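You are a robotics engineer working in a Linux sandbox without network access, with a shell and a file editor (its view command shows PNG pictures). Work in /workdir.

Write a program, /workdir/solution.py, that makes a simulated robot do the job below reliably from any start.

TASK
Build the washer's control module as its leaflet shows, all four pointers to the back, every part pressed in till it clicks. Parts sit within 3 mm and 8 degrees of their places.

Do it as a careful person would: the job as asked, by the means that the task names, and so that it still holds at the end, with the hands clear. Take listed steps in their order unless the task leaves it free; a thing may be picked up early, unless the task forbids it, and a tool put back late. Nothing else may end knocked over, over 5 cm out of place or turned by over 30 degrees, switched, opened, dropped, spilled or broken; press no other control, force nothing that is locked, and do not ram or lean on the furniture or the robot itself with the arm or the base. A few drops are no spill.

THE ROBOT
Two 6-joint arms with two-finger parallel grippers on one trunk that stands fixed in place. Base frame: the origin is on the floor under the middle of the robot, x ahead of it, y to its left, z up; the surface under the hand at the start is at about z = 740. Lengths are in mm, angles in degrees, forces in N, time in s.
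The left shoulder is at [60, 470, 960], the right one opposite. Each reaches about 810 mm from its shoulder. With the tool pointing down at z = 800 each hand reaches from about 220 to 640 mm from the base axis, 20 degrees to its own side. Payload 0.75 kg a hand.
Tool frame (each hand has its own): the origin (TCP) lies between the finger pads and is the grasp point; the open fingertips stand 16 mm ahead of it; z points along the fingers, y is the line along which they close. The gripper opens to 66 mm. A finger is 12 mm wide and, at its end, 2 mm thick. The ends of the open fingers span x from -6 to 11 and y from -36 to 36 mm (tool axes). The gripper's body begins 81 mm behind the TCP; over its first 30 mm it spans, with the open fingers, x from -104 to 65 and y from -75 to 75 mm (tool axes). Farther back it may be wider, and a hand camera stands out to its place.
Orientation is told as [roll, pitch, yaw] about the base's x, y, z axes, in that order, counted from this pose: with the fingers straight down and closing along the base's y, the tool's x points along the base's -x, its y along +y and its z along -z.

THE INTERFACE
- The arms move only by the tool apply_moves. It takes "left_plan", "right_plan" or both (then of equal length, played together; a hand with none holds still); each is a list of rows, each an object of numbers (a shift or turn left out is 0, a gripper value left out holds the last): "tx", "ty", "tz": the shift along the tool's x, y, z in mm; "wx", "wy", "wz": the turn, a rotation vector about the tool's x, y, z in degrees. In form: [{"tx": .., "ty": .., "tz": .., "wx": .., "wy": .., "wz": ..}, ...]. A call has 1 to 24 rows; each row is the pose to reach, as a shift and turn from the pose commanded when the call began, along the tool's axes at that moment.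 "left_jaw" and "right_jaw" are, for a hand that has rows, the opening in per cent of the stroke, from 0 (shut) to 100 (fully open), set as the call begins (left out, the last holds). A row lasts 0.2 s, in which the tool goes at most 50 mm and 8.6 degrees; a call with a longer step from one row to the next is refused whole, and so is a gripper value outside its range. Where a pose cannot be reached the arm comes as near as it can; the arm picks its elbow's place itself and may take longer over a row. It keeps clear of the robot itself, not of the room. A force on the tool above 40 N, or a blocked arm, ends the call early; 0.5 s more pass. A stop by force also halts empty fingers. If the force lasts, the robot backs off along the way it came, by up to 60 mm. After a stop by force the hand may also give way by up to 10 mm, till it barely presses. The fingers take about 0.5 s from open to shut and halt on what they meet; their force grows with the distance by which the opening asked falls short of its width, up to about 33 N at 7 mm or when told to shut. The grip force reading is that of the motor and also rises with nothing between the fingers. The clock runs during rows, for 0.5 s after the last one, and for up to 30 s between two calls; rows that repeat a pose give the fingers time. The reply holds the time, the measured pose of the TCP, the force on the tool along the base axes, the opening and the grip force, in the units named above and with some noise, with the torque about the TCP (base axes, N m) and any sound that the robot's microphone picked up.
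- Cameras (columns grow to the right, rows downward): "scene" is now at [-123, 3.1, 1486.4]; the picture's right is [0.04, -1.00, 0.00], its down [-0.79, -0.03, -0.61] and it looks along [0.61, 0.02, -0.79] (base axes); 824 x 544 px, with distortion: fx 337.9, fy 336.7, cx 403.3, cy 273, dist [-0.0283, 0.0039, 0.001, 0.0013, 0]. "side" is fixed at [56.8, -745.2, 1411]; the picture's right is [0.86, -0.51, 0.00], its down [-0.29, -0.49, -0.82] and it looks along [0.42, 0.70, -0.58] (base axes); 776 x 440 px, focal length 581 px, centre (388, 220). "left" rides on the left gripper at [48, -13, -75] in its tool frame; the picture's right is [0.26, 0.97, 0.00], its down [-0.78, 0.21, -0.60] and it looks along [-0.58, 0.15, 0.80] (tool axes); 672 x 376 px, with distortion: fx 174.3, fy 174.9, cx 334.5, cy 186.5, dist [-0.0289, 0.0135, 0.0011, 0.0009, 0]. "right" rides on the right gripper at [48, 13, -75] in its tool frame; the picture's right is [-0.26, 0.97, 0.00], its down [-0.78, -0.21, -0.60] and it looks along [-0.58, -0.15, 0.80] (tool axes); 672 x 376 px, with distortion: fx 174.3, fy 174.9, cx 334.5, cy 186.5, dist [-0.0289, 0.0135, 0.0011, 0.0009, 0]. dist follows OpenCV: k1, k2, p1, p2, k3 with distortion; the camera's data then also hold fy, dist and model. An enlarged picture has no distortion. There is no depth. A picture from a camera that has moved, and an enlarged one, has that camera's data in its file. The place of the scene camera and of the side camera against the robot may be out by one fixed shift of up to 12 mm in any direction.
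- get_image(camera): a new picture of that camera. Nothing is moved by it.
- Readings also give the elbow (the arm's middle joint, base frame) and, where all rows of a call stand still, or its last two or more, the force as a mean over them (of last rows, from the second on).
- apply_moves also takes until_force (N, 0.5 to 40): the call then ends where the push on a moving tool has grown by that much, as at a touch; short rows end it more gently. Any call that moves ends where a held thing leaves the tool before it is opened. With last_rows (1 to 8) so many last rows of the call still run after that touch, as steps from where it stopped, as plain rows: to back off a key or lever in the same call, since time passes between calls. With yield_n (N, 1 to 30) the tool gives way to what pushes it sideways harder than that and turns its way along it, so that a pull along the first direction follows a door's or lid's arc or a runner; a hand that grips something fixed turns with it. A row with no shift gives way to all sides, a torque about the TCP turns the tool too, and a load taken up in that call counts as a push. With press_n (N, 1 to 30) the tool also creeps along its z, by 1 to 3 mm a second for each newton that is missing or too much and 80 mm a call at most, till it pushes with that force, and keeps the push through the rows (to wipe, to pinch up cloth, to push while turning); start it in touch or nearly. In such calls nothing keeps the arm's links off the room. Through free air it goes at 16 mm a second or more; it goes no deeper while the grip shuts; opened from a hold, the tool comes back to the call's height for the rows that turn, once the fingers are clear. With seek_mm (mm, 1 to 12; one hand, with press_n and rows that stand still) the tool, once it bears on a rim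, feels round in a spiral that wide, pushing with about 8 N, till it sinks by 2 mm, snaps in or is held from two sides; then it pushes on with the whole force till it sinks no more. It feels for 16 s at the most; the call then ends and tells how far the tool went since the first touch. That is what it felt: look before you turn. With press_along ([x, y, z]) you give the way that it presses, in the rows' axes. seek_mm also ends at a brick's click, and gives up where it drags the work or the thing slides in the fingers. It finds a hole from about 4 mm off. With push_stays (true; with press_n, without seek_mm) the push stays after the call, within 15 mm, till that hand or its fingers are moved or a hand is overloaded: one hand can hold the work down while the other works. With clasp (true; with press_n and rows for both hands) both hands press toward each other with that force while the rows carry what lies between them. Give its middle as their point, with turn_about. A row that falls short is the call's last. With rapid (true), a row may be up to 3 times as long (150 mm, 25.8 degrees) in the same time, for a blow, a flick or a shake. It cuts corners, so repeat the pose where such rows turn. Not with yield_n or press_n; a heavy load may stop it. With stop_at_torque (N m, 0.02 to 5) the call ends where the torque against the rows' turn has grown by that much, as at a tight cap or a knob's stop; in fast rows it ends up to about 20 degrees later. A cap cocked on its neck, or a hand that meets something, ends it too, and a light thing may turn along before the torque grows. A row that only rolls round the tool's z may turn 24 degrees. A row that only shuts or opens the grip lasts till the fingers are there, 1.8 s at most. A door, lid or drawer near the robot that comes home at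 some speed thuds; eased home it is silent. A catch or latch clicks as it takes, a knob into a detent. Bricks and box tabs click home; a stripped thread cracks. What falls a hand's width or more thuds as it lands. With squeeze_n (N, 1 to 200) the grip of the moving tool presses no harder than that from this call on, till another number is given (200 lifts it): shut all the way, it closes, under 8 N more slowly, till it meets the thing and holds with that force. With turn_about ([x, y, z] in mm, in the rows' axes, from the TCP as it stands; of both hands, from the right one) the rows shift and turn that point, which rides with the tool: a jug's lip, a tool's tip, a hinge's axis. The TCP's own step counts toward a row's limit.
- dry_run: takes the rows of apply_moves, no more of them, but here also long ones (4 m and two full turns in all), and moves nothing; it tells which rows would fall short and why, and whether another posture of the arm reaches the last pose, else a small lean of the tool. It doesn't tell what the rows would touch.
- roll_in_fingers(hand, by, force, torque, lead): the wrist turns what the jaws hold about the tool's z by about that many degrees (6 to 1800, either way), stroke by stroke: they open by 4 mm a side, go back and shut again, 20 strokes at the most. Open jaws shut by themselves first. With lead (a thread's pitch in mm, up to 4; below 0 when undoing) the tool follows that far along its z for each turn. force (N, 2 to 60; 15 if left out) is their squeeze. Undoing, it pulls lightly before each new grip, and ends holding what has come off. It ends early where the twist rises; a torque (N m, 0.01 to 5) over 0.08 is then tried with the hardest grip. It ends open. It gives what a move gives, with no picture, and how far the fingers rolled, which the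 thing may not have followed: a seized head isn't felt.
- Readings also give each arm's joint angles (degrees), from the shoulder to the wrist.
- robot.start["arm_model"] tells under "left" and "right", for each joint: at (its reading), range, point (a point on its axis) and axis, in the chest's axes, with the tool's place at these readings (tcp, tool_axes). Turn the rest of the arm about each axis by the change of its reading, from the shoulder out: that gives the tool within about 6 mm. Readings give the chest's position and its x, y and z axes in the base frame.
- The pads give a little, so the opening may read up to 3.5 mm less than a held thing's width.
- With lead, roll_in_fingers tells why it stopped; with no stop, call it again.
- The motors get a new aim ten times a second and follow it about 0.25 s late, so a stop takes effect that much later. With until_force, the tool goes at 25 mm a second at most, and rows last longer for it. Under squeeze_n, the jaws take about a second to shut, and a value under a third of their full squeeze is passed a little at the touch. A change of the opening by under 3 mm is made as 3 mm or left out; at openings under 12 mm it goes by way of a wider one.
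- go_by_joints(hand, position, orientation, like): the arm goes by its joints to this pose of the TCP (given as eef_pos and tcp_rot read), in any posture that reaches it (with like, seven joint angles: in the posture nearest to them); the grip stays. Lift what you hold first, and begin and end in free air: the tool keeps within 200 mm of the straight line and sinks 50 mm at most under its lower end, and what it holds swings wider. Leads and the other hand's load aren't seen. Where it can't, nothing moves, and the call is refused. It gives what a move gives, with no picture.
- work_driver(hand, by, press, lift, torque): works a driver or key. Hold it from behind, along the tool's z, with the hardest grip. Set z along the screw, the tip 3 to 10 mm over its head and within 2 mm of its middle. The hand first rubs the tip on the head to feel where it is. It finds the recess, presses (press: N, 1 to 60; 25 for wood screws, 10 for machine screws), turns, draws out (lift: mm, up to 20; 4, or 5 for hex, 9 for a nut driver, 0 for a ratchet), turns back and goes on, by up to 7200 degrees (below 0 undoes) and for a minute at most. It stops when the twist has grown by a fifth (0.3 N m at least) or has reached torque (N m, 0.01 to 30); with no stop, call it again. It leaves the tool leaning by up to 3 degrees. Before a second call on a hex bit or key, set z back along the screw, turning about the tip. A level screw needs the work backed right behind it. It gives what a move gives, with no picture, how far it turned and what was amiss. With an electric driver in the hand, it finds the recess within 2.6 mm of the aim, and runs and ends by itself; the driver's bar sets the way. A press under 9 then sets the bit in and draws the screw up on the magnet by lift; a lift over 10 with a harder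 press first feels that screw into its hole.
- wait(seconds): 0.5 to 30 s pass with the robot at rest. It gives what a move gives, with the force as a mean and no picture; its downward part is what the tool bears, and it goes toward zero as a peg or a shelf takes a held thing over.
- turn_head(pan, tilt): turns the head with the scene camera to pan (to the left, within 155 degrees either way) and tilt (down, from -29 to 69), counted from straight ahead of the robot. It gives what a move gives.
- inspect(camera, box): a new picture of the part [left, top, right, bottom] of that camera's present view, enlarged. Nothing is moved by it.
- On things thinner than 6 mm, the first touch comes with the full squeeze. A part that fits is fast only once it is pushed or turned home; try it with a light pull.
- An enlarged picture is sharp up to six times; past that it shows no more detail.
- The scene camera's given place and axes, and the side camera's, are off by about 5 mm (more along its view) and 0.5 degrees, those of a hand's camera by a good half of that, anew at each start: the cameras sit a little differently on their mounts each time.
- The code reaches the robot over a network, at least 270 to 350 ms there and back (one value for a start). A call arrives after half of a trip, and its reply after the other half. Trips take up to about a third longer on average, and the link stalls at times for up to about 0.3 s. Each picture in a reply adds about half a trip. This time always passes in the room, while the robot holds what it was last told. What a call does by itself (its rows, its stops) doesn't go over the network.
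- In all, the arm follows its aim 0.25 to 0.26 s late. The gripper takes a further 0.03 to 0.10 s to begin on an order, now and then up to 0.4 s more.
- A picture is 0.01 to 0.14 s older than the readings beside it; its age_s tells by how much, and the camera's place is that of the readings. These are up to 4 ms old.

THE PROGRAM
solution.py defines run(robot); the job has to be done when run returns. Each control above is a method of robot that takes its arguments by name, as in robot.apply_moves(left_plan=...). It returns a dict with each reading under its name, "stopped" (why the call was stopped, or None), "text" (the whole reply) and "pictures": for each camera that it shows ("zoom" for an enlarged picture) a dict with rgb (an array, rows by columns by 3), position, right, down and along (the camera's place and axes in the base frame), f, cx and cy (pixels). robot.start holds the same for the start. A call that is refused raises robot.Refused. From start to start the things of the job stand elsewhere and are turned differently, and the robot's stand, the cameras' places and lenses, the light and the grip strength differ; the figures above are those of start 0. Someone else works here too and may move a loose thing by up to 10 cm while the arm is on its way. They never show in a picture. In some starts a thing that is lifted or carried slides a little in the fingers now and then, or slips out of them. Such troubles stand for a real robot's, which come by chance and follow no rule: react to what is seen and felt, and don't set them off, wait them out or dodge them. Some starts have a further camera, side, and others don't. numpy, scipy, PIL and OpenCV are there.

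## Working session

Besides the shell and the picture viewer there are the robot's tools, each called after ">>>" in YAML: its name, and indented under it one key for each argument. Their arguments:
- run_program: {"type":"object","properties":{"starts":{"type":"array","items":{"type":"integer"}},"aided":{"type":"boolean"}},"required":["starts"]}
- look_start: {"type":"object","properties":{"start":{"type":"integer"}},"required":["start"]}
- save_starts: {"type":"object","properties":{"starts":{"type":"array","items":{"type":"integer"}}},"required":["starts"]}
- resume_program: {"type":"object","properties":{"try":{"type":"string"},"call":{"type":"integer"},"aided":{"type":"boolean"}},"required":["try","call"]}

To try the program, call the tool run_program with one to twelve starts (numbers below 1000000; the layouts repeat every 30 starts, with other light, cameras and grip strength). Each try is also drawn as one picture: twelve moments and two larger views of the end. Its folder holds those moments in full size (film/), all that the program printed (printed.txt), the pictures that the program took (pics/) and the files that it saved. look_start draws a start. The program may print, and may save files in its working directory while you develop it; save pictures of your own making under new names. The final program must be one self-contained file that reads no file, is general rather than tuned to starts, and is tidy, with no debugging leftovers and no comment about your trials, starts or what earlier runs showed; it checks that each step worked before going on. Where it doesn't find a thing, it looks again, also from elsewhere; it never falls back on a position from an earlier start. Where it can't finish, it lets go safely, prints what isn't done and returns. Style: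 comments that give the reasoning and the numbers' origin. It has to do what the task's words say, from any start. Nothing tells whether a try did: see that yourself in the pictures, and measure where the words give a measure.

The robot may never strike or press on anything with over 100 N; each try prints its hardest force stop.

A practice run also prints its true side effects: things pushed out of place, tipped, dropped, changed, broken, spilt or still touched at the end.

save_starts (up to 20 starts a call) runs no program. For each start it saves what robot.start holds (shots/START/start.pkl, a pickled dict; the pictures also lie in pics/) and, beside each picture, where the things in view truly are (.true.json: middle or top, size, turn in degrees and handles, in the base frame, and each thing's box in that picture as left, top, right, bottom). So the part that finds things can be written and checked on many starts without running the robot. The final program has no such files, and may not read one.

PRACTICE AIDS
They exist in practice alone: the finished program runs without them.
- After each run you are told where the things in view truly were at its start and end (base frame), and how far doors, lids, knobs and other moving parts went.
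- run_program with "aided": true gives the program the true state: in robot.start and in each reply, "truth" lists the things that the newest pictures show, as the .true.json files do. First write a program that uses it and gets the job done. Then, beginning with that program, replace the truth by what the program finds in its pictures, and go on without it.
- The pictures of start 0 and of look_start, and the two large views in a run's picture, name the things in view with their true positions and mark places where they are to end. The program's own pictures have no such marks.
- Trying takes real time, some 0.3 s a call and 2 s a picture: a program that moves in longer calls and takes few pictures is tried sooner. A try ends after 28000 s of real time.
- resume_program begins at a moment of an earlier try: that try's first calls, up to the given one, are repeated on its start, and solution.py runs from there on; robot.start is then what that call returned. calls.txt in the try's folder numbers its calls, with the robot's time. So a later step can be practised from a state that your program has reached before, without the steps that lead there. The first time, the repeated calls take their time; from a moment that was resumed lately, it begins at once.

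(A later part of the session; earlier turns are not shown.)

```bash
cd /workdir; cat src/h_plan.py src/j_job.py
```

```text
# ---------------------------------------------------------------------------------------------
# Planning: which arm takes a part how, and where it is set down on the way if one grasp won't do.
# Costs are in one unit throughout; a whole extra move costs MOVE_COST.
# ---------------------------------------------------------------------------------------------

MOVE_COST = 7.0
NARROW, WIDE = 1.6, 4.0  # the air beside each finger in a tight place, and where there is room
KEY_POINTS = np.r_[np.flatnonzero(HAND_POINTS[:, 2] == TIP[2])[::3],
                   np.flatnonzero(HAND_SIDES == 0)[::7]]
FINGERS = HAND_SIDES != 0


Move = collections.namedtuple("Move", "cost arm grasp width target")


class Room:
    """A relief with safety margins: small for the fingers, larger for the hand's body."""

    def __init__(self, bench, relief):
        self.relief, self.shunned = relief, bench.shunned
        self.tight, self.easy, self.body = (relief.grown(margin) for margin in (1, 2, 7))
        self.body.z[np.arange(Relief.SIZE[0]) + Relief.ORIGIN[0] > bench.limit] = 2000


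class Grasps:
    """Ways to hold a thing: the tool's poses in its axes, the widths, and how poor each hold is.

    Plans are made with full margins. A grasp never comes out quite as planned, so one that has been
    decided on is judged with a slack of 1, which uses up some of them."""

    def __init__(self, poses, widths, costs, slack=0):
        self.poses, self.widths, self.costs = (np.array(a, float) for a in (poses, widths, costs))
        self.slack = slack

    def only(self, index):
        return Grasps(self.poses[index], self.widths[index], self.costs[index])

    def points(self, tools, index, air, which=np.s_[:]):
        """The hand's points at some of the grasps, with air beside each finger."""
        spread = (self.widths[index, None] / 2 + air) * HAND_SIDES[which]
        return HAND_POINTS[which] @ np.swapaxes(tools[index, :3, :3], 1, 2) \
            + tools[index, None, :3, 3] + spread[..., None] * tools[index, None, :3, 1]

    def crowding(self, T, room, wanted=True):
        """What each grasp on the thing at pose T costs for lack of room; infinite if it hits."""
        tools, slack = T @ self.poses, self.slack
        lean = np.degrees(np.arccos(-tools[:, 2, 2].clip(-1, 1)))
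        costs = np.full(len(tools), np.inf)
        live = np.flatnonzero((lean < 58 + 10 * slack) & (np.abs(tools[:, 2, 1]) < 0.6) & wanted)
        live = live[room.relief.gap(self.points(tools, live, NARROW, KEY_POINTS)) > -slack]
        tight = (room.relief if slack else room.tight).gap(self.points(tools, live, NARROW, FINGERS))
        easy = room.easy.gap(self.points(tools, live, WIDE, FINGERS))
        body = room.body.gap(self.points(tools, live, 0, ~FINGERS))
        cost = 0.4 * (3 - easy).clip(0, 4) + 1.0 * (2 - tight).clip(0, 2) \
            + 0.25 * (12 - body).clip(0) + 3 * (1 + tools[live, 2, 2]) \
            + 0.15 * (lean[live] - 48).clip(0, 10)
        costs[live] = np.where((tight > 0.4 - slack) & (body > 3 - 3 * slack), cost, np.inf)
        return costs

    def prices(self, arms, T, room):
        """What it costs each arm to use each grasp on the thing at pose T; infinite if it can't."""
        tools = T @ self.poses
        down = np.flatnonzero(tools[:, 2, 2] < -0.35)
        costs = np.full((len(arms), len(tools)), np.inf)
        for row, arm in zip(costs, arms):
            row[down] = sum(arm.strain(shift(0, 0, z) @ tools[down], self.slack) / 2 for z in (0, 70))
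            for tool in (tool for who, tool in room.shunned if who is arm):
                # What has failed is likely to fail again within 15 mm and 22 degrees.
                row += 4 * ((np.linalg.norm(tools[:, :3, 3] - tool[:3, 3], axis=1) < 15)
                            & (np.einsum("kij,ij->k", tools[:, :3, :3], tool[:3, :3]) > 2.85))
        return costs + self.crowding(T, room, np.isfinite(costs).any(0))

    def cheapest(self, arms, prices, target=None):
        a, k = np.unravel_index((prices + self.costs).argmin(), prices.shape)
        return Move(prices[a, k] + self.costs[k], arms[a], self.poses[k], self.widths[k], target)


def feasible(arm, grasp, width, T, room):
    """Whether a grasp that has been decided on can be used on the thing at pose T."""
    return np.isfinite(Grasps([grasp], [width], [0], 1).prices([arm], T, room)).all()


def side_grasps(kind, middle, size):
    """The fingers touch with their last few millimetres, so these must lie well on the faces."""
    edge, pad = np.linspace(-0.5, 0.5, 9) * TIP_WIDTH, np.arange(12)
    steep = np.arange(75, 180, 30) if kind.round else np.arange(60, 180, 15)
    leans = np.r_[np.arange(0, 60, 7.5), steep] if kind.name in KINDS else np.arange(0, 56, 5)
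    for azimuth in range(0, 180, 20 if kind.round else 90):
        length, width = size[:2] if azimuth < 90 else size[1::-1]
        back = 0 if kind.round else np.clip(length / 2 - 3.5, 0, 3)
        ups = np.unique(np.round(np.linspace(0, 1, 3) * max(size[2] / 2 - 3.5, 0)))
        for lean, u, z in itertools.product(np.union1d(leans, -leans), {-back, 0, back}, ups):
            c, s = np.cos(np.radians(lean)), np.sin(np.radians(lean))
            if u * s > 0.3 * back:  # off the middle only toward the hand
                continue
            z = z if abs(lean) <= 90 else -z
            inset = np.minimum(length / 2 - np.abs(u + edge * c), size[2] / 2 - np.abs(z + edge * s))
            held = np.mean((inset / 3.5).clip(0, 1))
            # The deeper the fingers go, the more of their pads bears on the faces.
            deep = np.mean((np.abs(u - pad * s) < length / 2) & (np.abs(z + pad * c) < size[2] / 2))
            tip = middle + about(2, azimuth) @ (u, 0, z)
            # A board that is held far from its middle droops; a clip's plate is thin.
            cost = 5 * (1 - held) + 1.5 * (1 - deep) + np.linalg.norm(middle[:2]) / 25 \
                + 4 * (kind.name == "clip" and middle[2] < 3)
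            for roll in (0, 180) if held > 0.55 and deep > 0.28 else ():
                yield tool_pose(tip, azimuth, lean, roll), width, cost


def rough_grasps(part):
    """Grasps about a part's middle at any yaw, whatever faces or corners the pads then meet. They
    will do to fetch a part that lies too far out, or too awkwardly, for a clean one."""
    points, found = apply(part.T, part.kind.shape.corners) - part.middle, []
    low, high = points[:, 2].min(), points[:, 2].max()
    for azimuth, lean, roll, z in itertools.product(
            range(0, 360, 6), range(0, 57, 4), (0, 180), (low + 5.5, (low + high) / 2, high - 3.5)):
        ahead, closing, _ = about(2, azimuth).T
        span = points @ closing
        # Leaning pads lie behind their ends, and would squeeze the part out unless these pass it.
        tip = part.middle + closing * (span.max() + span.min()) / 2 + EZ * z \
            + ahead * 7 * np.sin(np.radians(lean))
        found.append((inverse(part.T) @ tool_pose(tip, azimuth, lean, roll), np.ptp(span),
                      np.ptp(span) / 4 + max(z, 0) / 2))
    return Grasps(*zip(*found), slack=0.5)


@functools.lru_cache(None)
def grasps_of(kind):
    every = Grasps(*zip(*(grasp for handle in kind.handles for grasp in side_grasps(kind, *handle))))
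    near = FINGERS & (HAND_POINTS[:, 2] > -10)
    index = np.arange(len(every.poses))
    for air in (1.0, WIDE):  # the fingers must miss the rest of the thing
        index = index[~np.concatenate(
            [kind.shape.holds(every.points(every.poses, chunk, air, near), 0.8).any(1)
             for chunk in np.array_split(index, len(index) // 200 + 1)])]
    return every.only(index)


@functools.lru_cache(None)
def punches_of(kind):
    """Ways to press on a thing's top with the ends of both fingers."""
    middle, size = kind.handles[0]
    opening, found = np.clip(min(size[:2]) - 7, 0, 14), []
    for azimuth, lean, roll in itertools.product(range(0, 360, 15), range(0, 45, 4), (0, 180)):
        # A leaning hand bears on the low corners of its fingers; they go over the middle.
        low = TIP_WIDTH / 2 * (lean > 0) * about(2, azimuth) @ about(1, -lean) @ EX
        found.append((tool_pose(middle + EZ * size[2] / 2 + low, azimuth, lean, roll),
                      opening - 2 * NARROW, (lean / 10) ** 2))
    return Grasps(*zip(*found))


class Target:
    """A pose to bring a part to. Into a seat or a nest of a holder it has to be threaded."""

    def __init__(self, T, holder=None, seat=None):
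        self.T, self.holder, self.seat = T, holder, seat

    def turned(self, turn):
        return Target(self.T @ turn, self.holder, self.holder and self.seat @ turn)


class Stations:
    """The poses on a grid over the mat, and in the nests, in which a kind of part can wait."""

    def __init__(self, kind, arms, bench):
        self.targets, self.extra, self.arms, self.tray = [], [], arms, bench.tray
        self.floor = Room(bench, Relief(bench.level))
        spots = apply(bench.tray, [(x, y, 0) for x in range(-195, 80, 38)
                                   for y in range(-315, 316, 45)])
        spots = spots[bench.clearance(spots) > 18]
        self.groups = []  # the stations of a group differ in nothing but place and yaw
        for k, rest in enumerate(kind.rests):
            if rest[2, 2] > -0.5 or kind.name == "clip":  # only a clip needs to stand on its head
                poses = [kind.resting(k, yaw, x, y, bench.level)
                         for x, y, _ in spots for yaw in range(0, 360, 45)]
                self.groups.append(np.arange(len(poses)) + len(self.targets))
                self.targets += map(Target, poses)
                # A knob may roll, and a clip rocks on the end of its plate.
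                self.extra += [6 if k and (kind.round or kind.name == "clip") else 0] * len(poses)
        self.flat = len(self.targets)
        for (top, pitch), turn in itertools.product(NESTS, kind.turns):
            if kind.pins and kind.pitch <= pitch < kind.pitch + 3:
                seat = shift(top) @ turn
                self.groups.append(np.array([len(self.targets)]))
                self.targets.append(Target(bench.tray @ seat, bench.stand, seat))
                self.extra.append(3)
        self.poses = np.array([target.T for target in self.targets]).reshape(-1, 4, 4)
        self.table = self.prices(grasps_of(kind))

    def prices(self, grasps):
        """As Grasps.prices for every station, but as if nothing stood near."""
        table = np.full((len(self.targets), len(self.arms), len(grasps.poses)), np.inf, np.float32)
        for group in self.groups:
            crowding = grasps.crowding(self.poses[group[0]], self.floor)
            for k in np.flatnonzero(np.isfinite(crowding)):
                tools = self.poses[group] @ grasps.poses[k]
                for a, arm in enumerate(self.arms):
                    near = np.linalg.norm(tools[:, :3, 3] - HAND * tools[:, :3, 2] - arm.shoulder,
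                                          axis=1) < UPPER_ARM + FOREARM
                    table[group[near], a, k] = arm.strain(tools[near], grasps.slack) + crowding[k]
        return table


class Route:
    """The cheapest ways for a part to one of some goals, directly or by way of stations."""

    def __init__(self, job, part, goals, reserved=None):
        """reserved is a relief of what has to stay free. With it the first move is to a station."""
        self.job, self.part, self.goals, self.reserved = job, part, goals, reserved
        self.arms, self.grasps = job.arms, grasps_of(part.kind)
        self.room = Room(job.bench, job.bench.relief(part))
        self.ends = self.at_goals(self.grasps)
        self.stations = None

    def at_goals(self, grasps):
        return np.array([grasps.prices(self.arms, goal.T, self.room) for goal in self.goals])

    def open_stations(self):
        self.stations = stations = self.job.stations(self.part.kind)
        self.table = stations.table.copy()
        bench, kind = self.job.bench, self.part.kind
        spots = stations.poses[:, :3, :3] @ kind.middle + stations.poses[:, :3, 3]
        relief = self.room.relief if self.reserved is None \
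            else Relief(np.maximum(self.room.relief.z, self.reserved.z))
        air = bench.clearance(spots, relief) - kind.radius
        # A nest is free if nothing stands higher than itself within the part's own width.
        air[stations.flat:] = 20 + bench.clearance(spots[stations.flat:], relief, 10.5) - kind.radius
        self.extra = np.where(air > 10, stations.extra + (30 - air).clip(0) / 10, np.inf)
        self.extra[stations.flat:][air[stations.flat:] < 20] = np.inf

    def worth(self, finish, which=np.s_[:]):
        """What it costs to set the part down at stations, and to finish from there."""
        leave = (self.table[which] + np.float32(finish + self.grasps.costs)).min((-2, -1))
        if self.reserved is not None:  # out of the way matters even if no way onward is known yet
            leave = np.minimum(leave, 30)
        return np.float32(MOVE_COST + self.extra[which] + leave)

    def finish(self):
        """What it costs to finish with each arm and grasp, over two more stations at the most."""
        finish = self.ends.min(0)
        for _ in range(2):
            finish = np.minimum(finish, (self.table + self.worth(finish)[:, None, None]).min(0))
        return finish

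    def best(self, hold=None):
        """The next move, or None. If the part is in a hand, the move goes on from that hold."""
        move = min((self.best_as(turn, hold) for turn in self.part.kind.turns),
                   key=lambda move: move.cost)
        return move if np.isfinite(move.cost) else None

    def best_as(self, turn, hold):
        """The best move if the part is taken to be turned about its Z, which makes no odds."""
        if hold is None:
            grasps, ends = self.grasps, self.ends
            start = grasps.prices(self.arms, self.part.T @ turn, self.room)
        else:
            grasps = Grasps([turn @ hold.grasp], [hold.width], [0], 1)
            start = np.array([[0 if arm is hold.arm else np.inf] for arm in self.arms])
            ends = self.at_goals(grasps)
        doubtful = hold is not None and hold.doubtful  # such a hold only does to lay the part down
        direct = np.inf if doubtful or self.reserved is not None else 0
        move = min((grasps.cheapest(self.arms, start + end + direct, goal)
                    for end, goal in zip(ends, self.goals)), key=lambda move: move.cost)
        if move.cost > MOVE_COST + 2 + 5 * grasps.slack and np.isfinite(start).any() \
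                and self.part.kind.name in KINDS:
            if self.stations is None:
                self.open_stations()
            first = self.table if hold is None else self.stations.prices(grasps)
            finish = self.finish()
            hopes = (start + grasps.costs + first).min((1, 2)) + self.worth(finish)
            hopes[self.stations.flat:] += np.inf if doubtful else 0
< truncated lines 273-391 >
...er any trouble the hands go clear, and None is returned."""
        try:
            if self.hands.stale:
                self.survey()
            return task(*arguments)
        except self.mishaps as trouble:
            self.troubles += 1
            print("TROUBLE", end=" ")  # DEV
            print(f"Looking again: {trouble}.")
            if not isinstance(trouble, Trouble): import traceback, sys; traceback.print_exc(file=sys.stdout)  # DEV
            if self.troubles > MOST_TROUBLES:
                raise Trouble(f"too much went wrong, at last: {trouble}") from None
        except (TypeError, AttributeError, NameError, StopIteration) as trouble:  # DEV
            self.troubles += 4; print("TROUBLE BUG", trouble); import traceback, sys; traceback.print_exc(file=sys.stdout)  # DEV
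            if self.troubles > MOST_TROUBLES: raise RuntimeError("bugs")  # DEV
        self.recover()
        self.hands.stale = True
        return None

    def recover(self):
        """Lets go of what is seated or lost, keeps what is still held, and parks both arms."""
        hands = self.hands
        for arm in self.arms:
            for failures in range(5):
                try:
                    if hands.hold is not None and hands.hold.arm is arm:
                        hands.abandon()
                    if failures % 2:  # the robot's own planner may find a way up where none is here
                        arm.jump(shift(0, 0, 60) @ arm.given_pose(arm.read))
                    if distance(arm.T, park_pose(arm))[0] > 60:
                        arm.glide(arm.cleared(arm.T, hands.height + 20), step=12, learn=False)
                        arm.travel(park_pose(arm), hands.height)
                    arm.jump(park_pose(arm))  # a stop changes the aim of the idle arm, too
                    break
                except self.mishaps:
                    print("TROUBLE in recovery", __import__("sys").exc_info()[1])  # DEV
                    continue

    def finish(self):
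        """Lays down whatever is still held, and leaves both hands clear."""
        if self.hands is None:
            return
        self.troubles = 0
        for _ in range(3):
            self.recover()
            if self.hands.hold is not None:
                self.attempt(self.put_away, Room(self.bench, self.bench.relief(self.hands.hold.part)))

    # Moving parts

    def stations(self, kind):
        if kind not in self.tables or distance(self.tables[kind].tray, self.bench.tray)[0] > 2:
            self.tables = dict([*self.tables.items()][-1:])  # they are large
            self.tables[kind] = Stations(kind, self.arms, self.bench)
        return self.tables[kind]

    def carry(self, routes):
        """Makes one move, on the cheapest of some routes. Returns whether there was one to make."""
        hands, planned = self.hands, None
        if hands.hold is None:
            moves = [(move, route) for route in routes for move in [route.best()] if move]
            if not moves:
                return any(self.fetch(route) for route in routes)
            planned, route = min(moves, key=lambda item: item[0].cost)
            dev_plan(self, route, planned)  # DEV
            if not hands.pick(route.part, planned, route.room):
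                return True
            hands.lift()
            hands.hold.check()
        hold = hands.hold
        route = next(route for route in routes if route.part is hold.part)
        move = route.best(hold)
        dev_plan(self, route, move)  # DEV
        if planned and planned.target.holder and not (move and move.target.holder):
            self.bench.shunned.append((hold.arm, planned.target.T @ planned.grasp))
        if move is not None and move.target.holder is not None:
            hands.put_in(move.target, route.room)
        elif move is not None:
            hands.set_down(move.target, route.room)
        else:
            self.put_away(route.room)
        return True

    def put_away(self, room):
        """Gets rid of the held thing: a board goes back on its stand, if it can."""
        hold = self.hands.hold
        T = self.bench.tray @ STAND_PLACES.get(hold.part.kind.name, np.eye(4))
        if hold.part.kind.name in BOARD_PLACES and feasible(hold.arm, hold.grasp, hold.width, T, room):
            self.hands.set_down(Target(T), room)
        else:
            self.hands.drop(room)

    def fetch(self, route):
        """Takes a part that no clean grasp reaches to open ground. Returns whether a hand can try."""
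        part = route.part
        if part.kind.name in CARRIERS:
            return False
        grasps = rough_grasps(part)
        move = grasps.cheapest(self.arms, grasps.prices(self.arms, part.T, route.room))
        print("  FETCH", part.kind.name, move.arm.name, "%.1f" % move.cost, apply(inverse(self.bench.tray), part.middle), "lean %.0f" % angle_between((part.T @ move.grasp)[:3, 2], -EZ), move.width)  # DEV
        if np.isfinite(move.cost) and self.hands.pick(part, move, route.room, rough=True):
            self.hands.lift()
            self.hands.drop(route.room)
        return np.isfinite(move.cost)

    def goals(self, name, on, place):
        holder = self.bench.carriers[on]
        goal = Target(holder.T @ shift(place), holder, shift(place))
        return [goal.turned(turn) for turn in {**KINDS, **CARRIERS}[name].turns]

    def seated(self, name, on, place):
        """The part that is in a place, or None."""
        return next((part for part in [*self.bench.carriers.values(), *self.bench.parts]
                     if part.kind.name == name and part.holder is self.bench.carriers[on]
                     and np.linalg.norm(part.own[:3, 3] - place) < 3), None)

    def presumed(self, name, on, place):
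        """A missing part is first looked for in the seat where it stood askew: no other one may be
        pushed in on top of it."""
        bench, seat = self.bench, (self.bench.carriers[on], *place[:2])
        if seat not in bench.suspects or not bench.missing()[name]:
            return None
        bench.suspects.remove(seat)
        bench.parts.append(Part(KINDS[name], None))
        bench.parts[-1].put_into(bench.carriers[on], shift(place))
        return bench.parts[-1]

    def clear(self, reserved, *but):
        """Moves the loose parts off some ground. Returns whether it is free."""
        for _ in range(20):
            if self.hands.stale:
                self.survey()
            hold = self.hands.hold
            parts = [hold.part] if hold else [
                part for part in self.bench.loose() if part not in but
                and reserved.under(apply(part.T, part.kind.probes)).any()]
            if not parts:
                return True
            routes = (Route(self, part, [goal for place in itertools.chain(*PLACES)
                                         if place[0] == part.kind.name
                                         for goal in self.planned_goals(*place)], reserved)
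                      for part in parts)
            if not any(self.carry([route]) for route in routes):
                return False
        return False

    def planned_goals(self, name, on, place):
        """The goals of a place, once the housing is at its berth and the boards are in it."""
        carrier = self.berth @ BOARD_PLACES.get(on, np.eye(4))
        return [Target(carrier @ goal.seat) for goal in self.goals(name, on, place)]

    def tool_poses(self):
        """For putting each part in, and for pressing it: the tool's poses, in the housing's axes,
        that have room once the earlier parts are there, and what each costs."""
        housing, found = self.bench.tray, []
        relief = Relief(self.bench.level).add(CARRIERS["housing"].shape, housing)
        for name, seat in BOARD_PLACES.items():
            relief.add(CARRIERS[name].shape, housing @ seat)
        for name, on, place in itertools.chain(*STEPS):
            kind, seat = KINDS[name], BOARD_PLACES.get(on, np.eye(4)) @ shift(place)
            room = Room(self.bench, relief)
            for grasps in (grasps_of(kind), punches_of(kind)):
                costs = grasps.crowding(housing @ seat, room) + grasps.costs
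                free = np.isfinite(costs)
                found.append((seat @ grasps.poses[free], costs[free]))
            relief.add(kind.shape, housing @ seat)
        return found

    def choose_berth(self):
        """Where the housing is best built up: the arms press straight only up to 590 mm out."""
        bench, housing = self.bench, self.bench.carriers["housing"]
        room, needs = Room(bench, bench.ground), self.tool_poses()
        starts = {name: grasps_of(part.kind).prices(self.arms, part.T, room)
                  for name, part in bench.carriers.items()}
        # Sideways it has 40 mm between the nests.
        berths = [bench.tray @ shift(x, y) for x in range(-135, 1, 15) for y in range(-36, 37, 18)]
        options = []
        for T in berths + ([housing.T] if distance(bench.tray, housing.T)[1] < 2 else []):
            work = sum(min(60, *((arm.strain(T @ poses) + costs).min() for arm in self.arms))
                       for poses, costs in needs)
            ground, way = swept(housing.T, T), distance(housing.T, T)[0]
            blockers = sum(ground.under(apply(part.T, part.kind.probes)).any()
                           for part in bench.loose())
            # Nearer than 420 mm, a leaning hand would meet the robot's stand.
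            options.append((work / 2 + 1.5 * blockers + way / 50 + 2 * (way > 0)
                            + max(420 - T[0, 3], 0) / 3, T))
        best = (np.inf, housing.T)
        for cost, T in sorted(options, key=lambda option: option[0]):
            for name, part in bench.carriers.items():  # the carriers have to get there, too
                goal, grasps = T @ BOARD_PLACES.get(name, np.eye(4)), grasps_of(part.kind)
                if cost < best[0] and distance(goal, part.T)[0] > 0:
                    cost += (starts[name] + grasps.prices(self.arms, goal, room) + grasps.costs).min()
            best = min(best, (cost, T), key=lambda option: option[0])
        print("berth %.1f" % best[0], motion_of(inverse(bench.tray) @ best[1]))  # DEV
        return best[1]

    def bring_housing(self):
        """Slides the housing to its berth, by itself or by a board that is fast in it. Returns False
        as long as there is more to do about that."""
        bench, hands, housing = self.bench, self.hands, self.bench.carriers["housing"]
        carriers = [part for part in bench.carriers.values() if part is housing or part.clicked]
        off, turned = distance(housing.T, self.berth)
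        # Once the building has begun, it has to have been pushed far to be worth bringing back.
        there = off < 10 and turned < 3 if len(carriers) == 1 \
            else off < 30 and turned < 8 and housing.tilt < 1.5
        free = self.clear(footprint(housing.T, margin=3) if there else swept(housing.T, self.berth))
        if there or not free:
            return True
        options, ground = [], Room(bench, bench.ground)
        for part in carriers:
            grasps, room = grasps_of(part.kind), Room(bench, bench.relief(part))
            goal = Target(self.berth @ inverse(housing.T) @ part.T)
            options.append((grasps.cheapest(self.arms, grasps.prices(self.arms, part.T, room)
                                            + grasps.prices(self.arms, goal.T, ground), goal),
                            part, room))
        move, part, room = min(options, key=lambda option: option[0].cost)
        print("  DRAG", part.kind.name, move.arm.name, "%.1f" % move.cost, off, turned)  # DEV
        if not np.isfinite(move.cost):
            return True
        if hands.pick(part, move, room):
            hold = hands.hold
            for _ in range(2):
                move.arm.glide(shift(0, 0, 0.5) @ move.target.T @ hold.grasp, step=10, learn=False)
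                hold.check()
            part.slide_to(hold.T)
            hands.release(ground)
            hands.stale = True
        return False

    def fill(self, name, on, place):
        """Brings a part into its place and presses it home. Returns whether it has clicked."""
        bench, hands = self.bench, self.hands
        for _ in range(14):
            part = self.seated(name, on, place) or self.presumed(name, on, place)
            if part is not None and part.clicked:
                return True
            if hands.hold is not None and (part is not None or hands.hold.part.kind.name != name):
                self.clear(Relief(0))
            if part is not None:
                hands.punch(part)
                continue
            if hands.stale and hands.hold is None:
                self.survey()
            if name in KINDS and not bench.loose(name):
                self.sweep(name)
            parts = [bench.carriers[name]] if name in CARRIERS else bench.loose(name)
            if not self.carry([Route(self, part, self.goals(name, on, place)) for part in parts]):
                print("NO WAY", name, len(parts))  # DEV
                for part in parts:  # its neighbours may be in the hand's way
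                    self.clear(footprint(shift(part.middle)), part)
                    bench.forget(part)  # or it may lie otherwise than it was seen
                return False
        return False

    def undone(self, places):
        return [place for place in places if not getattr(self.seated(*place), "clicked", False)]

    def build(self):
        """Takes the leaflet's steps in their order; each has to be complete before the next."""
        berth = self.berth  # DEV
        self.berth = self.choose_berth()
        if berth is not None: self.berth = berth  # DEV
        for step in PLACES:
            self.hands.stale = True
            for _ in range(4):
                for place in self.undone(step):
                    for _ in range(4):
                        any(self.attempt(self.bring_housing) for _ in range(5))
                        checkpoint(self, place)  # DEV
                        if self.attempt(self.fill, *place) is not None:
                            break
                if not self.undone(step):
                    print(f"Clicked in: {names_of(step)}.")
                    break
                self.hands.stale = True
            else:
                print("STEP FAILED", self.undone(step))  # DEV
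                if step is not PLACES[0]: continue  # DEV
                return


def run(robot):
    job = Job(robot)
    try:
        job.prepare()
        job.build()
    except job.mishaps as trouble:
        print(f"Stopped: {trouble}.")
    job.finish()
    places = list(itertools.chain(*PLACES))
    undone = places if job.bench is None else job.undone(places)
    if undone:
        print(f"Not clicked into place: {names_of(undone)}.")
    else:
        print(f"The module is built: all {len(places)} parts were heard to click in.")
```

```bash
cd /workdir; cat src/i_hands.py
```

```text
# ---------------------------------------------------------------------------------------------
# What a hand does: picking up, setting down, threading into a seat, and pressing home.
# ---------------------------------------------------------------------------------------------

PAD_GIVE = 1.3   # the opening reads this much less than a held thing's width
PRESENT = 0.15   # from close by a part is worth more, even in glare; an empty place is worth less
# Where pins are tried, against the socket as it was seen: along the pads, and across them. The
# funnels take them from about 1.3 mm off, and the arm errs by up to 1 mm, so the middle is worth
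# several tries. The pads centre a part across; along them it may have slid unseen.
TRIALS = ((0, 0), (0, 0), (1.8, 0), (-1.8, 0), (0, 0), (0, 1.3), (0, -1.3), (3.4, 0), (-3.4, 0),
          (0, 0))
# The pushes that drive it in: force, sway, and how deep it must have gone before. Pins in their
# holes sink by 2 mm under 7 N and by 4 mm under 18 N; at about 20 N the pads begin to slide.
PUSHES = ((4, 0, -9), (7, 1.5, -9), (11, 2, 0.7), (15, 0, 1.6), (18, 0, 1.6), (18, 2, 1.6),
          (18, 3, 1.6))
# The presses of the bare fingertips: force and sway. Push fits take up to about 25 N, and rocking
# frees one that has jammed aslant.
PRESSES = ((8, 0), (15, 0), (21, 0), (26, 0), (26, 2), (30, 2), (30, 4), (32, 3))
ROCKING = np.array([(1, 0), (0, 1), (-1, 0), (0, -1), (0, 0)])


def view_size(kind):
    return 70 if kind.name in KINDS else 190


def air_for(room, tool, width):
    """The widest opening, up to WIDE beside each finger, that touches nothing."""
    for air in (WIDE, 3.0, 2.2):
        if room.easy.gap(apply(tool, hand_points(width + 2 * air)[FINGERS])) > 0.5:
            return width + 2 * air
    return width + 2 * NARROW


def squared(kind, grasp):
    """The grasp once the pads have pushed and turned the thing to lie flat between them."""
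    closing, tip = grasp[:3, 1], apply(grasp, TIP)
    flat = unit(closing * (1, 1, 0)) if kind.round else np.eye(3)[np.abs(closing).argmax()]
    flat = flat * np.sign(flat @ closing)
    middle = min((middle for middle, _ in kind.handles), key=lambda m: np.linalg.norm(m - tip))
    R = Rotation.align_vectors([flat], [closing])[0].as_matrix() @ grasp[:3, :3]
    return pose(R, tip - flat * ((tip - middle) @ flat) - R @ TIP)


def edges_apart(view, shape, A, B):
    """How far apart, in mm, a view shows the edges of a shape at two poses."""
    samples = Samples(view, shape, A, view.covers)
    if len(samples.points) < 5:
        return np.inf
    (here, normals), (there, _) = samples.place(view, A), samples.place(view, B)
    return np.sqrt(np.mean(((there - here) * normals).sum(1) ** 2)) \
        * np.linalg.norm(apply(A, samples.points).mean(0) - view.T[:3, 3]) / view.f


Fit = collections.namedtuple("Fit", "T share support pins")


class Hold:
    """A thing in a hand. The grasp is the tool's pose in the thing's axes."""

    def __init__(self, arm, part, grasp, width):
        self.arm, self.part, self.width = arm, part, width
        self.grasp = self.expected = grasp
        self.slid = False
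        self.doubtful = False  # whether it seems to be held otherwise than it was seen
        self.engaged = False   # whether it may be in a seat, and would lift the module along

    @property
    def T(self):
        return self.arm.T @ inverse(self.grasp)

    @property
    def lost(self):
        return self.arm.opening < self.width / 2 - PAD_GIVE

    def place(self, seat):
        """How far the thing is off a seat, at the tips of its pins."""
        return apply(inverse(seat) @ self.T, -EZ * self.part.kind.pins) + EZ * self.part.kind.pins

    def fitted(self, view, grasp, spread, widths=(8, 5, 3, 2, 1.5)):
        """Fits the thing to a view, starting from a grasp whose doubt is given at the fingertips
        in the tool's axes."""
        kind, R, tip = self.part.kind, grasp[:3, :3], apply(grasp, TIP)
        carry = np.kron(np.eye(2), R)
        carry[:3, 3:] = np.cross(tip, R.T).T * np.pi / 180
        doubt = carry @ np.diag(np.square(spread)) @ carry.T
        doubt[5, 5] += 9 * kind.round  # a knob may roll between the pads
        T, share, _ = fit([view], kind.shape, view.tool @ inverse(grasp), doubt, widths=widths)
        return Fit(T, share, *support(view, kind, T))

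    def examine(self, view):
        """The thing's fit in a view, and whether it is held otherwise than it was gripped."""
        kind, narrow, wide = self.part.kind, (0.7, 0.6, 0.7, 0.5, 1.2, 0.5), (2, 1, 2, 2, 8, 2)
        # One view tells depth poorly, so what was seen before the grip counts for much ...
        plain = self.fitted(view, self.expected, narrow)

        def lead(other, surprise=1.0):
            """... unless the edges clearly lie elsewhere: the farther, the more clearly they must.
            That the pins point another way, only the pins themselves can tell."""
            off = np.linalg.norm(apply(other.T, kind.middle) - apply(plain.T, kind.middle))
            turned = distance(other.T, plain.T)[1]
            gain = other.support - plain.support - 0.1 * abs(plain.support) - 2 \
                - surprise * (5 + 1.2 * off + min(0.4 * turned, 4))
            return other.pins - plain.pins - 9 if kind.pins and turned > 75 and gain > -6 else gain

        turns = [view.tool @ shift(TIP) @ pose(rot(EY * angle)) @ shift(-TIP)
                 @ inverse(self.expected) for angle in np.arange(-60, 61, 6)]
        guesses = [turn @ self.expected for turn in kind.lookalikes if not self.engaged] + [
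            squared(kind, inverse(guess) @ view.tool)
            for _, guess in slide(view, kind.shape, turns, 80, stride=4)[:8]]
        others = [self.fitted(view, self.expected, spread, (20, 14, 8, 5, 3, 2, 1.5))
                  for spread in (wide, wide[:3] + narrow[3:])] \
            + [self.fitted(view, guess, wide) for guess in guesses]
        leads = [lead(other) for other in others]
        if self.slid:  # what has been seen before is no surprise, but may have been an error
            others.append(self.fitted(view, self.grasp, narrow))
            leads.append(lead(others[-1], 0.0))
        self.others = plain, others, leads  # DEV
        best = others[np.argmax(leads)]
        slid = max(leads) > 0 and edges_apart(view, kind.shape, plain.T, best.T) > 0.6
        return best if slid else plain, slid

    def check(self, *covers):
        """Looks at the thing in the fingers. Returns whether it has slid."""
        arm, kind = self.arm, self.part.kind
        if self.lost:
            raise Trouble(f"the {kind.name} has left the fingers")
        middle = kind.middle if kind.name in KINDS else apply(self.expected, TIP)
        view = arm.look(apply(self.T, middle), view_size(kind))
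        view.covers = view.covers + list(covers)
        found, self.slid = self.examine(view)
        dev_hold(self, view, found)  # DEV
        self.grasp = inverse(found.T) @ view.tool
        turned = distance(self.grasp, self.expected)[1]
        if turned > 25:
            self.expected = self.grasp
        self.doubtful |= found.share < 0.5 or turned > 75
        return self.slid or self.doubtful


class Hands:
    def __init__(self, arms, bench):
        self.arms, self.bench = arms, bench
        self.height = bench.level + 85  # clears the finished module with a part in the fingers
        self.hold = None
        self.stale = False  # whether things have been seen to move since the last survey

    @property
    def clicks(self):
        return sum(arm.clicks for arm in self.arms)

    def park(self, *but):
        for arm in self.arms:
            if arm not in but and distance(arm.T, park_pose(arm))[0] > 60:
                arm.travel(park_pose(arm), self.height)
                arm.jump(park_pose(arm))

    def locate(self, view, holder, point, *without):
        """The pose of a carrier, or of the tray, as a hand's camera sees it near a point."""
        bench = self.bench
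        shape, built = bench.built(holder, *without)
        covers = bench.covers(view, point, holder, *built, *without, reach=110)
        spread = (2.5, 2.5, 0.8, 0.4, 0.4, 1.5)
        T, share, _ = refit([view], shape, holder.T, spread, covers, 0.8)
        if share < 0.72:
            T, share, _ = search(view, shape, holder.T, 120, (5, 5, 0.8, 0.4, 0.4, 3), covers,
                                 (-6, -3, 0, 3, 6))
        print("    locate %s %.2f" % (holder.kind.name, share), motion_of(inverse(holder.T) @ T))  # DEV
        shot(view, "locate", (shape, T))  # DEV
        if share < 0.62:
            raise Trouble(f"the {holder.kind.name} is not where it was")
        # The calibrated cameras agree to about 2 mm; more than that is a real shift.
        self.stale |= np.linalg.norm((apply(T @ inverse(holder.T), point) - point)[:2]) > 3.5
        if holder is not bench.stand:
            holder.slide_to(T)
        return T

    def find(self, part, views):
        """The pose of a loose thing in a hand's views; the newest comes first."""
        kind, bench = part.kind, self.bench
        if kind.name in CARRIERS:
            return self.locate(views[0], part, part.middle)
        found = bench.identify([kind], views, part.middle, part, guesses=[part.T])
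        print("    find %.2f" % found.worth, motion_of(inverse(part.T) @ part.alike(found.T)), truth_of(self, kind, found.T))  # DEV
        shot(views[0], "find", (kind.shape, found.T))  # DEV
        dev_find(self, part, views)  # DEV
        if found.worth < PRESENT:
            bench.forget(part)
            bench.mirages.append((kind, part.middle))
            raise Trouble(f"a {kind.name} is not where it was")
        covers = bench.covers(views[0], found.middle, part)
        T = part.alike(found.T)
        T = fit(views, kind.shape, T, spread_for(T, 2, 0.7, 1.5, 4), covers, (5, 3, 2, 1.5))[0]
        part.own, part.worth = T, found.worth
        return T

    def pick(self, part, move, room, rough=False):
        """Takes a thing into a hand. After a failure, another grasp and view will be preferred."""
        try:
            return self.grip(part, move, room, rough)
        except Trouble:
            self.bench.shunned.append((move.arm, part.T @ move.grasp))
            raise

    def grip(self, part, move, room, rough):
        """Looks at a thing from close by and grips it. Returns False if the plan no longer fits."""
        arm, kind = move.arm, part.kind
        self.park(arm)
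        planned = part.T @ move.grasp
        rise = max(28, 6 - room.easy.gap(apply(planned, hand_points(STROKE))))
        arm.travel(shift(0, 0, rise) @ planned, self.height, STROKE)
        spot = part.middle if kind.name in KINDS else apply(planned, TIP)
        views = [arm.look(spot, view_size(kind) + 15)]
        T = self.find(part, views)
        off, turned = distance(T @ move.grasp, planned)
        if off > 6 or turned > 12 or not feasible(arm, move.grasp, move.width, part.T, room):
            return False
        opening = air_for(room, part.T @ move.grasp, move.width)
        arm.glide(shift(0, 0, rise) @ T @ move.grasp, opening=opening)
        rise = max(12, kind.radius * (kind.name in KINDS) - 4)
        arm.glide(shift(0, 0, rise) @ T @ move.grasp, step=10)
        arm.settle(shift(0, 0, rise) @ T @ move.grasp, tolerance=(1.2, 1.2, 2), tries=3)
        views.insert(0, arm.look(spot, view_size(kind)))
        before, T = T, self.find(part, views)
        if distance(T @ move.grasp, before @ move.grasp)[0] > 3:
            return False
        goal = T @ move.grasp
        for _ in range(2):  # a correction upward may overshoot, for the shoulder sticks, then jumps
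            arm.glide(goal, step=5)
            arm.settle(goal, tolerance=(1.5, 1.5, 1.0), tries=2)
            reached = inverse(T) @ arm.T
            print("    at", apply(arm.T, TIP) - apply(goal, TIP), "opening %.1f of %.1f" % (opening, move.width))  # DEV
            if np.linalg.norm(apply(arm.T, TIP) - apply(goal, TIP)) < 3.5:
                arm.relax(0, 4)
                break
        width = arm.opening + PAD_GIVE
        if not (5 if rough else move.width - 2.5) < width < move.width + 2.5:
            arm.relax(opening)
            raise Trouble(f"the fingers missed the {kind.name}")
        self.hold = Hold(arm, part, reached if rough else squared(kind, reached), width)
        self.hold.doubtful = rough or kind.round and T[2, 2] < 0.8  # its pointer may not have shown
        return True

    def lift(self):
        arm, part = self.hold.arm, self.hold.part
        raised, socket = shift(0, 0, 35) @ arm.T, self.bench.socket_under(part)
        if socket and not self.withdraw(*socket, socket[0].T @ socket[1], part.kind.entry + 4):
            part.put_into(*socket)
            raise Trouble(f"the {part.kind.name} sticks in its socket")
        arm.glide(raised, step=8, learn=False)
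        if part.kind.name in CARRIERS:  # a board's weight shows in how far the arm sags
            give = (JOINT_GIVE * arm.torques(arm.q)) @ -arm.jacobian(arm.q)[2]
            arm.load = np.clip((raised[2, 3] - arm.T[2, 3]) / give, 0.01, 6)
            print("    load %.1f" % arm.load)  # DEV

    def release(self, room, rise=28):
        """Opens no wider than there is room for, and goes straight up."""
        hold, arm = self.hold, self.hold.arm
        arm.load, self.hold = 0.0, None
        arm.relax()
        arm.relax(air_for(room, arm.T, hold.width), 3)
        arm.glide(shift(0, 0, rise) @ arm.T, step=7)

    def abandon(self):
        """After trouble: lets go of a thing that has slipped out, or would lift the module along."""
        hold, part = self.hold, self.hold.part
        hold.arm.relax()
        if hold.lost and part.holder is None:  # a board is looked for below where it left
            part.own = sliding(part.T, hold.T) @ part.T
            self.bench.forget(part)
        elif hold.engaged and part.holder is None:
            part.own = hold.T
        if hold.lost or hold.engaged or part.root.kind.name == "housing":
            hold.arm.load = 0.0
            hold.arm.relax(0 if hold.lost else hold.width + 2 * NARROW, 3)
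            self.hold = None

    def suits(self, T, room):
        """Looks at the held thing. Returns whether it is still held well enough to go to a pose."""
        hold = self.hold
        return not hold.check() or feasible(hold.arm, hold.grasp, hold.width, T, room)

    def set_down(self, target, room):
        hold, arm = self.hold, self.hold.arm
        arm.travel(shift(0, 0, 14) @ target.T @ hold.grasp, self.height)
        if not self.suits(target.T, room):
            return
        goal = target.T @ hold.grasp
        arm.glide(shift(0, 0, 5) @ goal, step=5)
        arm.glide(shift(0, 0, -0.5) @ goal, step=2, learn=False)
        print("    set down", motion_of(inverse(target.T) @ hold.T))  # DEV
        if hold.T[2, 3] > target.T[2, 3] + 0.3:
            arm.dip(hold.T[2, 3] - target.T[2, 3] + 0.5)
        hold.part.own = shift(*(hold.T - target.T)[:2, 3]) @ target.T
        self.release(room)

    def drop(self, room):
        """Lays the held thing down just as it is held, on open ground that is easy to reach."""
        hold, arm, bench, kind = self.hold, self.hold.arm, self.bench, self.hold.part.kind
        middle = apply(hold.T, kind.middle)
        points = np.r_[apply(arm.T, hand_points(hold.width + 2 * WIDE)), apply(hold.T, kind.probes)]
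        spots = apply(bench.tray, [(x, y, 0) for x in range(-185, 80, 15)
                                   for y in range(-315, 316, 15)])
        # A hand can come at a part from all sides about 420 mm from its shoulder.
        reach = np.linalg.norm((spots - arm.shoulder)[:, :2], axis=1)
        costs = np.abs(reach - 420) / 8 + np.linalg.norm(spots - middle, axis=1) / 40 \
            - bench.clearance(spots, room.relief).clip(0, kind.radius + 30)
        for spot in spots[np.argsort(costs)[:100]]:
            # The hand turns with the arm, so that its posture stays much the same.
            turn = spin(heading(spot - arm.shoulder) - heading(middle - arm.shoulder))
            over = shift(*spot[:2]) @ turn @ shift(*-middle[:2])
            over = shift(0, 0, 0.7 - room.easy.gap(apply(over, points))) @ over
            if arm.strain(over @ arm.T) < 4:
                goal = over @ arm.T
                arm.travel(shift(0, 0, 10) @ goal, self.height)
                arm.glide(goal, step=3, learn=False)
                hold.part.own = hold.T
                self.release(room)
                bench.forget(hold.part)  # how it has come to lie has to be seen anew
                self.stale = True
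                return
        raise Trouble(f"there is no room to lay the {kind.name} down")

    def sight(self, target, room, first):
        """Looks at the held thing and at the seat beyond it, and stops over that. Returns the
        seat's pose, or None if the thing has slid too far for it."""
        hold, arm, kind = self.hold, self.hold.arm, self.hold.part.kind
        spot, seat = apply(target.holder.T, target.seat[:3, 3]), target.holder.T @ target.seat
        vantage = shift(0, 0, kind.entry + 10) @ seat @ hold.grasp @ shift(0, 0, -30)
        if first:
            arm.travel(vantage, self.height)
        else:
            arm.glide(shift(0, 0, vantage[2, 3] - arm.T[2, 3]) @ arm.T, vantage, step=15)
        if not self.suits(seat, room) or hold.doubtful:
            return None
        view = arm.look(spot, 1.6 * view_size(kind))
        view.covers = view.covers + [(kind.shape, hold.T, 1.0)]
        seat = self.locate(view, target.holder, spot, hold.part) @ target.seat
        over = shift(0, 0, kind.entry + 10) @ seat @ hold.grasp
        arm.glide(shift(0, 0, vantage[2, 3] - over[2, 3]) @ over, over, step=20)
        return seat

    def push(self, seat, top, pushes):
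        """Pushes the held thing down ever harder, as long as it goes in straight."""
        hold, arm, clicks = self.hold, self.hold.arm, self.clicks
        place = hold.place(seat)
        for force, sway, depth in pushes:
            if self.clicks > clicks or top - place[2] < depth or place[2] < -0.5:
                break
            anchor = arm.q
            arm.play([arm.pushing(anchor, force, way * sway)
                      for way in ROCKING.repeat(1 + (force * sway > 30), 0)])
            print("      push", force, sway, hold.place(seat), "F", arm.force.round(0))  # DEV
            step, place = hold.place(seat) - place, hold.place(seat)
            # The funnels lead it aside at first, and the arm's arc does by a third of the depth.
            # If it seems to go aside by more than that, it is turning between the pads.
            if np.hypot(*step[:2]) > (1.5 if force < 10 else 0.6) + 0.35 * max(-step[2], 0):
                break
        arm.relax()

    def withdraw(self, holder, place, seat, depth):
        """Lifts the held thing out of a seat, which has that place on its holder. Returns False,
        back down again, if it sticks: the module is light enough to hang on one pin."""
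        hold, arm, low = self.hold, self.hold.arm, self.hold.arm.T
        hold.engaged = True
        arm.glide(shift(0, 0, depth + 6.5) @ low, step=4, learn=False)
        print("      up", hold.place(seat), "F", arm.force.round(0))  # DEV
        rise = arm.T[2, 3] - low[2, 3]
        if depth > 1.5 and rise > 2.5:
            view = arm.look(seat[:3, 3], 1.6 * view_size(hold.part.kind))
            shape, built = self.bench.built(holder, hold.part)
            covers = self.bench.covers(view, seat[:3, 3], holder, hold.part, *built, reach=110)
            T = max((fit([view], shape, shift(0, 0, z) @ seat @ inverse(place),
                         (2.5, 2.5, 2.5, 3, 3, 2), covers + [(hold.part.kind.shape, hold.T, 1.0)])
                     for z in (0, rise / 2, rise)), key=lambda found: found[1])[0]
            print("      holder rose %.1f of %.1f" % ((T @ place - seat)[2, 3], rise))  # DEV
            rise -= (T @ place - seat)[2, 3]
        hold.engaged = hold.part.sticks = depth > 1 and rise < 2.5 + 0.4 * depth
        if hold.engaged:
            arm.glide(low, step=4, learn=False)
        return not hold.engaged

    def thread(self, target, room):
        """Feels the held thing's pins or holes into their seat, and pushes it in as far as the grip
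        can. Returns the seat's pose, or None if the thing has to be taken some other way."""
        hold, arm, kind = self.hold, self.hold.arm, self.hold.part.kind
        gap, stops, clicks = 3.5, [], self.clicks  # the gap covers the doubt in both heights
        enough = 2.8 if kind.pins else 0.6 * kind.entry  # on a rim it sinks by 1 mm at the most
        for attempt, (along, across) in enumerate(TRIALS):
            if attempt in (0, 1, 4, 7):
                seat = self.sight(target, room, attempt == 0)
                if seat is None:
                    return None
            # The socket's top is where it was seen, until the pins have felt it a few times.
            top = min(max([kind.entry - 0.4 * attempt, *stops]), kind.entry + 1.5)
            closing = unit((seat @ hold.grasp)[:3, 1] * (1, 1, 0))
            above = shift(across * closing + along * np.cross(closing, EZ) - gap * arm.arc()[0]
                          + EZ * max(top, kind.entry - 1)) @ seat @ hold.grasp
            arm.glide(above, step=5, learn=attempt == 0)
            arm.settle(above, apply(inverse(hold.grasp), -EZ * kind.pins), (0.6, 0.6, 1.5))
            print("    try", (along, across), hold.place(seat), "top %.1f" % top)  # DEV
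            arm.dip(hold.place(seat)[2] - top + 2.5)
            print("      dip", hold.place(seat), "F", arm.force.round(0))  # DEV
            top, hold.engaged = np.clip(hold.place(seat)[2], top, kind.entry + 1.5), True
            self.push(seat, top, PUSHES[:4] if target.holder is self.bench.stand else PUSHES)
            if self.clicks > clicks:
                return seat
            grasp, sunk = hold.grasp, top - hold.place(seat)[2]
            if sunk > enough:  # one that slides between the pads feels the same, so it is looked at
                hold.check((target.holder.kind.shape, seat @ inverse(target.seat), 0.0))
                if top - hold.place(seat)[2] > enough and angle_between(hold.T[:3, 2], EZ) < 14:
                    return seat
            stops.append(hold.place(seat)[2])
            if not self.withdraw(target.holder, target.seat, seat, max(top - stops[-1], 0)):
                return seat
            if sunk > enough:  # what to do with it as it is held now has to be thought over
                self.bench.shunned.append((arm, seat @ grasp))
                arm.glide(shift(0, 0, 25) @ arm.T, step=12)
                hold.check()
                return None
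        hold.doubtful = True
        self.bench.shunned.append((arm, seat @ hold.grasp))
        return None

    def put_in(self, target, room):
        """Threads the held thing into a seat or a nest, and lets go."""
        part, clicks, seat = self.hold.part, self.clicks, None
        try:
            seat = self.thread(target, room)
        finally:  # what is in stays in, whatever else has happened
            if target.holder is not self.bench.stand and (self.hold.engaged or self.clicks > clicks):
                part.put_into(target.holder, target.seat)
                part.clicked = self.clicks > clicks
        if seat is not None:
            print("    pressed", part.clicked, motion_of(inverse(seat) @ self.hold.T))  # DEV
            arm = self.hold.arm  # DEV
            if part.holder is None:
                part.own = seat
            self.release(room)
            part.clicked = part.holder is not None and self.clicks > clicks
            if part.clicked: self.seen_in_seat(arm, part)  # DEV

    def seen_in_seat(self, arm, part):
        """Looks at a part that was put in. Returns the pose that it should have, and it as seen."""
        kind = part.kind
        view = arm.look(part.middle, 1.6 * view_size(kind))
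        view.covers, own = view.covers + [(kind.shape, part.T, 2.0)], view.covers
        home = self.locate(view, part.holder, part.middle, part) @ part.own
        view.covers = own
        if kind.name in CARRIERS:
            T, share, _ = max((fit([view], kind.shape, home @ shift(0, 0, z), (1.5, 1.5, 1.5, 4, 4, 4),
                                   self.bench.covers(view, part.middle, part)) for z in (0, 3, 6)),
                              key=lambda found: found[1])
            found = Part(kind, T, share - 0.45)
        else:  # it may stand high, or have jammed aslant
            guesses = [home @ shift(0, 0, z) for z in (0, 3, 6)] + [
                home @ shift(0, 0, 4) @ pose(rot(12 * axis)) for axis in (EX, -EX, EY, -EY)]
            found = self.bench.identify([kind], [view], part.middle, part, guesses=guesses)
            found.own = part.alike(found.T)
        dev_seat(self, part, view, home, found.T)  # DEV
        print("    in seat %.2f" % found.worth, motion_of(inverse(home) @ found.T), truth_of(self, kind, found.T))  # DEV
        shot(view, "seat", (kind.shape, found.T))  # DEV
        return home, found

    def punch(self, part):
        """Presses a part home with the flat of the fingers' ends."""
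        bench, kind, punches = self.bench, part.kind, punches_of(part.kind)
        move = punches.cheapest(self.arms, punches.prices(self.arms, part.T,
                                                          Room(bench, bench.relief(part))))
        if not np.isfinite(move.cost):
            raise Trouble(f"no hand can press on the {kind.name}")
        arm, punch = move.arm, move.grasp
        print("    punch", arm.name, "lean %.0f" % angle_between(punch[:3, 2], -EZ), "price %.1f" % move.cost)  # DEV
        self.park(arm)
        arm.travel(shift(0, 0, 30) @ part.T @ punch, self.height, STROKE)
        home, found = self.seen_in_seat(arm, part)
        aim = apply(home @ punch, TIP)
        place = apply(found.T @ punch, TIP) - aim
        askew = found.tilt > 20 or np.hypot(*place[:2]) > 9
        if dev_askew(part): askew, found.worth = True, 1.0  # DEV
        # A black part on its black socket is easily misjudged: in doubt, the fingers feel for it.
        if part.punches == 4 or askew and found.worth > 0.3 and not part.sticks:
            bench.suspects.add((part.holder, *part.own[:2, 3].round()))
            part.own, part.holder = found.T, None  # it will be taken out and put in anew
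            raise Trouble(f"the {kind.name} does not stand in its seat as it should")
        place = EZ * 10 if askew else np.r_[place[:2], np.clip(place[2], 3, 6)]
        above = shift(place + EZ * 4) @ home @ punch
        arm.glide(shift(0, 0, 15) @ above, opening=move.width + 2 * NARROW)
        arm.glide(above, step=5)
        arm.settle(above, tolerance=(1.0, 1.0, 1.5), tries=4)
        clicks, part.punches = self.clicks, part.punches + 1
        try:
            felt = self.press(arm, aim, -place[:2])
        finally:
            part.clicked = self.clicks > clicks
            print("    punched", part.clicked)  # DEV
            if not part.clicked:
                bench.shunned.append((arm, home @ punch))
        if not (felt or part.clicked):
            part.own, part.holder = found.T, None
            bench.forget(part)
            raise Trouble(f"the {kind.name} is no longer in its seat")

    def press(self, arm, aim, draw):
        """Presses the fingertips down toward a point until it clicks, and draws them aside as they
        do, which rights a leaning part. Returns whether anything was there."""
        clicks, felt = self.clicks, False
        arm.dip(apply(arm.T, TIP)[2] - aim[2] + 1)
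        anchor, touch = arm.q, apply(arm.T, TIP)
        print("      touch", touch - aim, arm.force.round(0))  # DEV
        for force, sway in PRESSES:
            ways = ROCKING.repeat(2, 0) if sway else np.zeros((3, 2))
            arm.play([arm.pushing(anchor, force, draw * min(force / 20, 1) + way * sway)
                      for way in ways])
            tip = apply(arm.T, TIP)
            print("      press", force, sway, tip - aim, arm.force.round(0))  # DEV
            # Fingers that go 5 mm too deep, or nearly as far aside, are no longer on its top.
            borne = tip[2] > aim[2] - 5
            felt |= borne
            if self.clicks > clicks or not borne \
                    or min(np.hypot(*(tip - touch)[:2]), np.hypot(*(tip - aim)[:2])) > 4.5:
                break
        eased = arm.joints(shift(*(arm.T - arm.forward(anchor))[:2, 3]) @ arm.forward(anchor))
        arm.play([arm.pushing(eased, 4), arm.aim_at(eased)])
        arm.glide(shift(0, 0, 30) @ arm.T, step=8, learn=False)
        return felt
```

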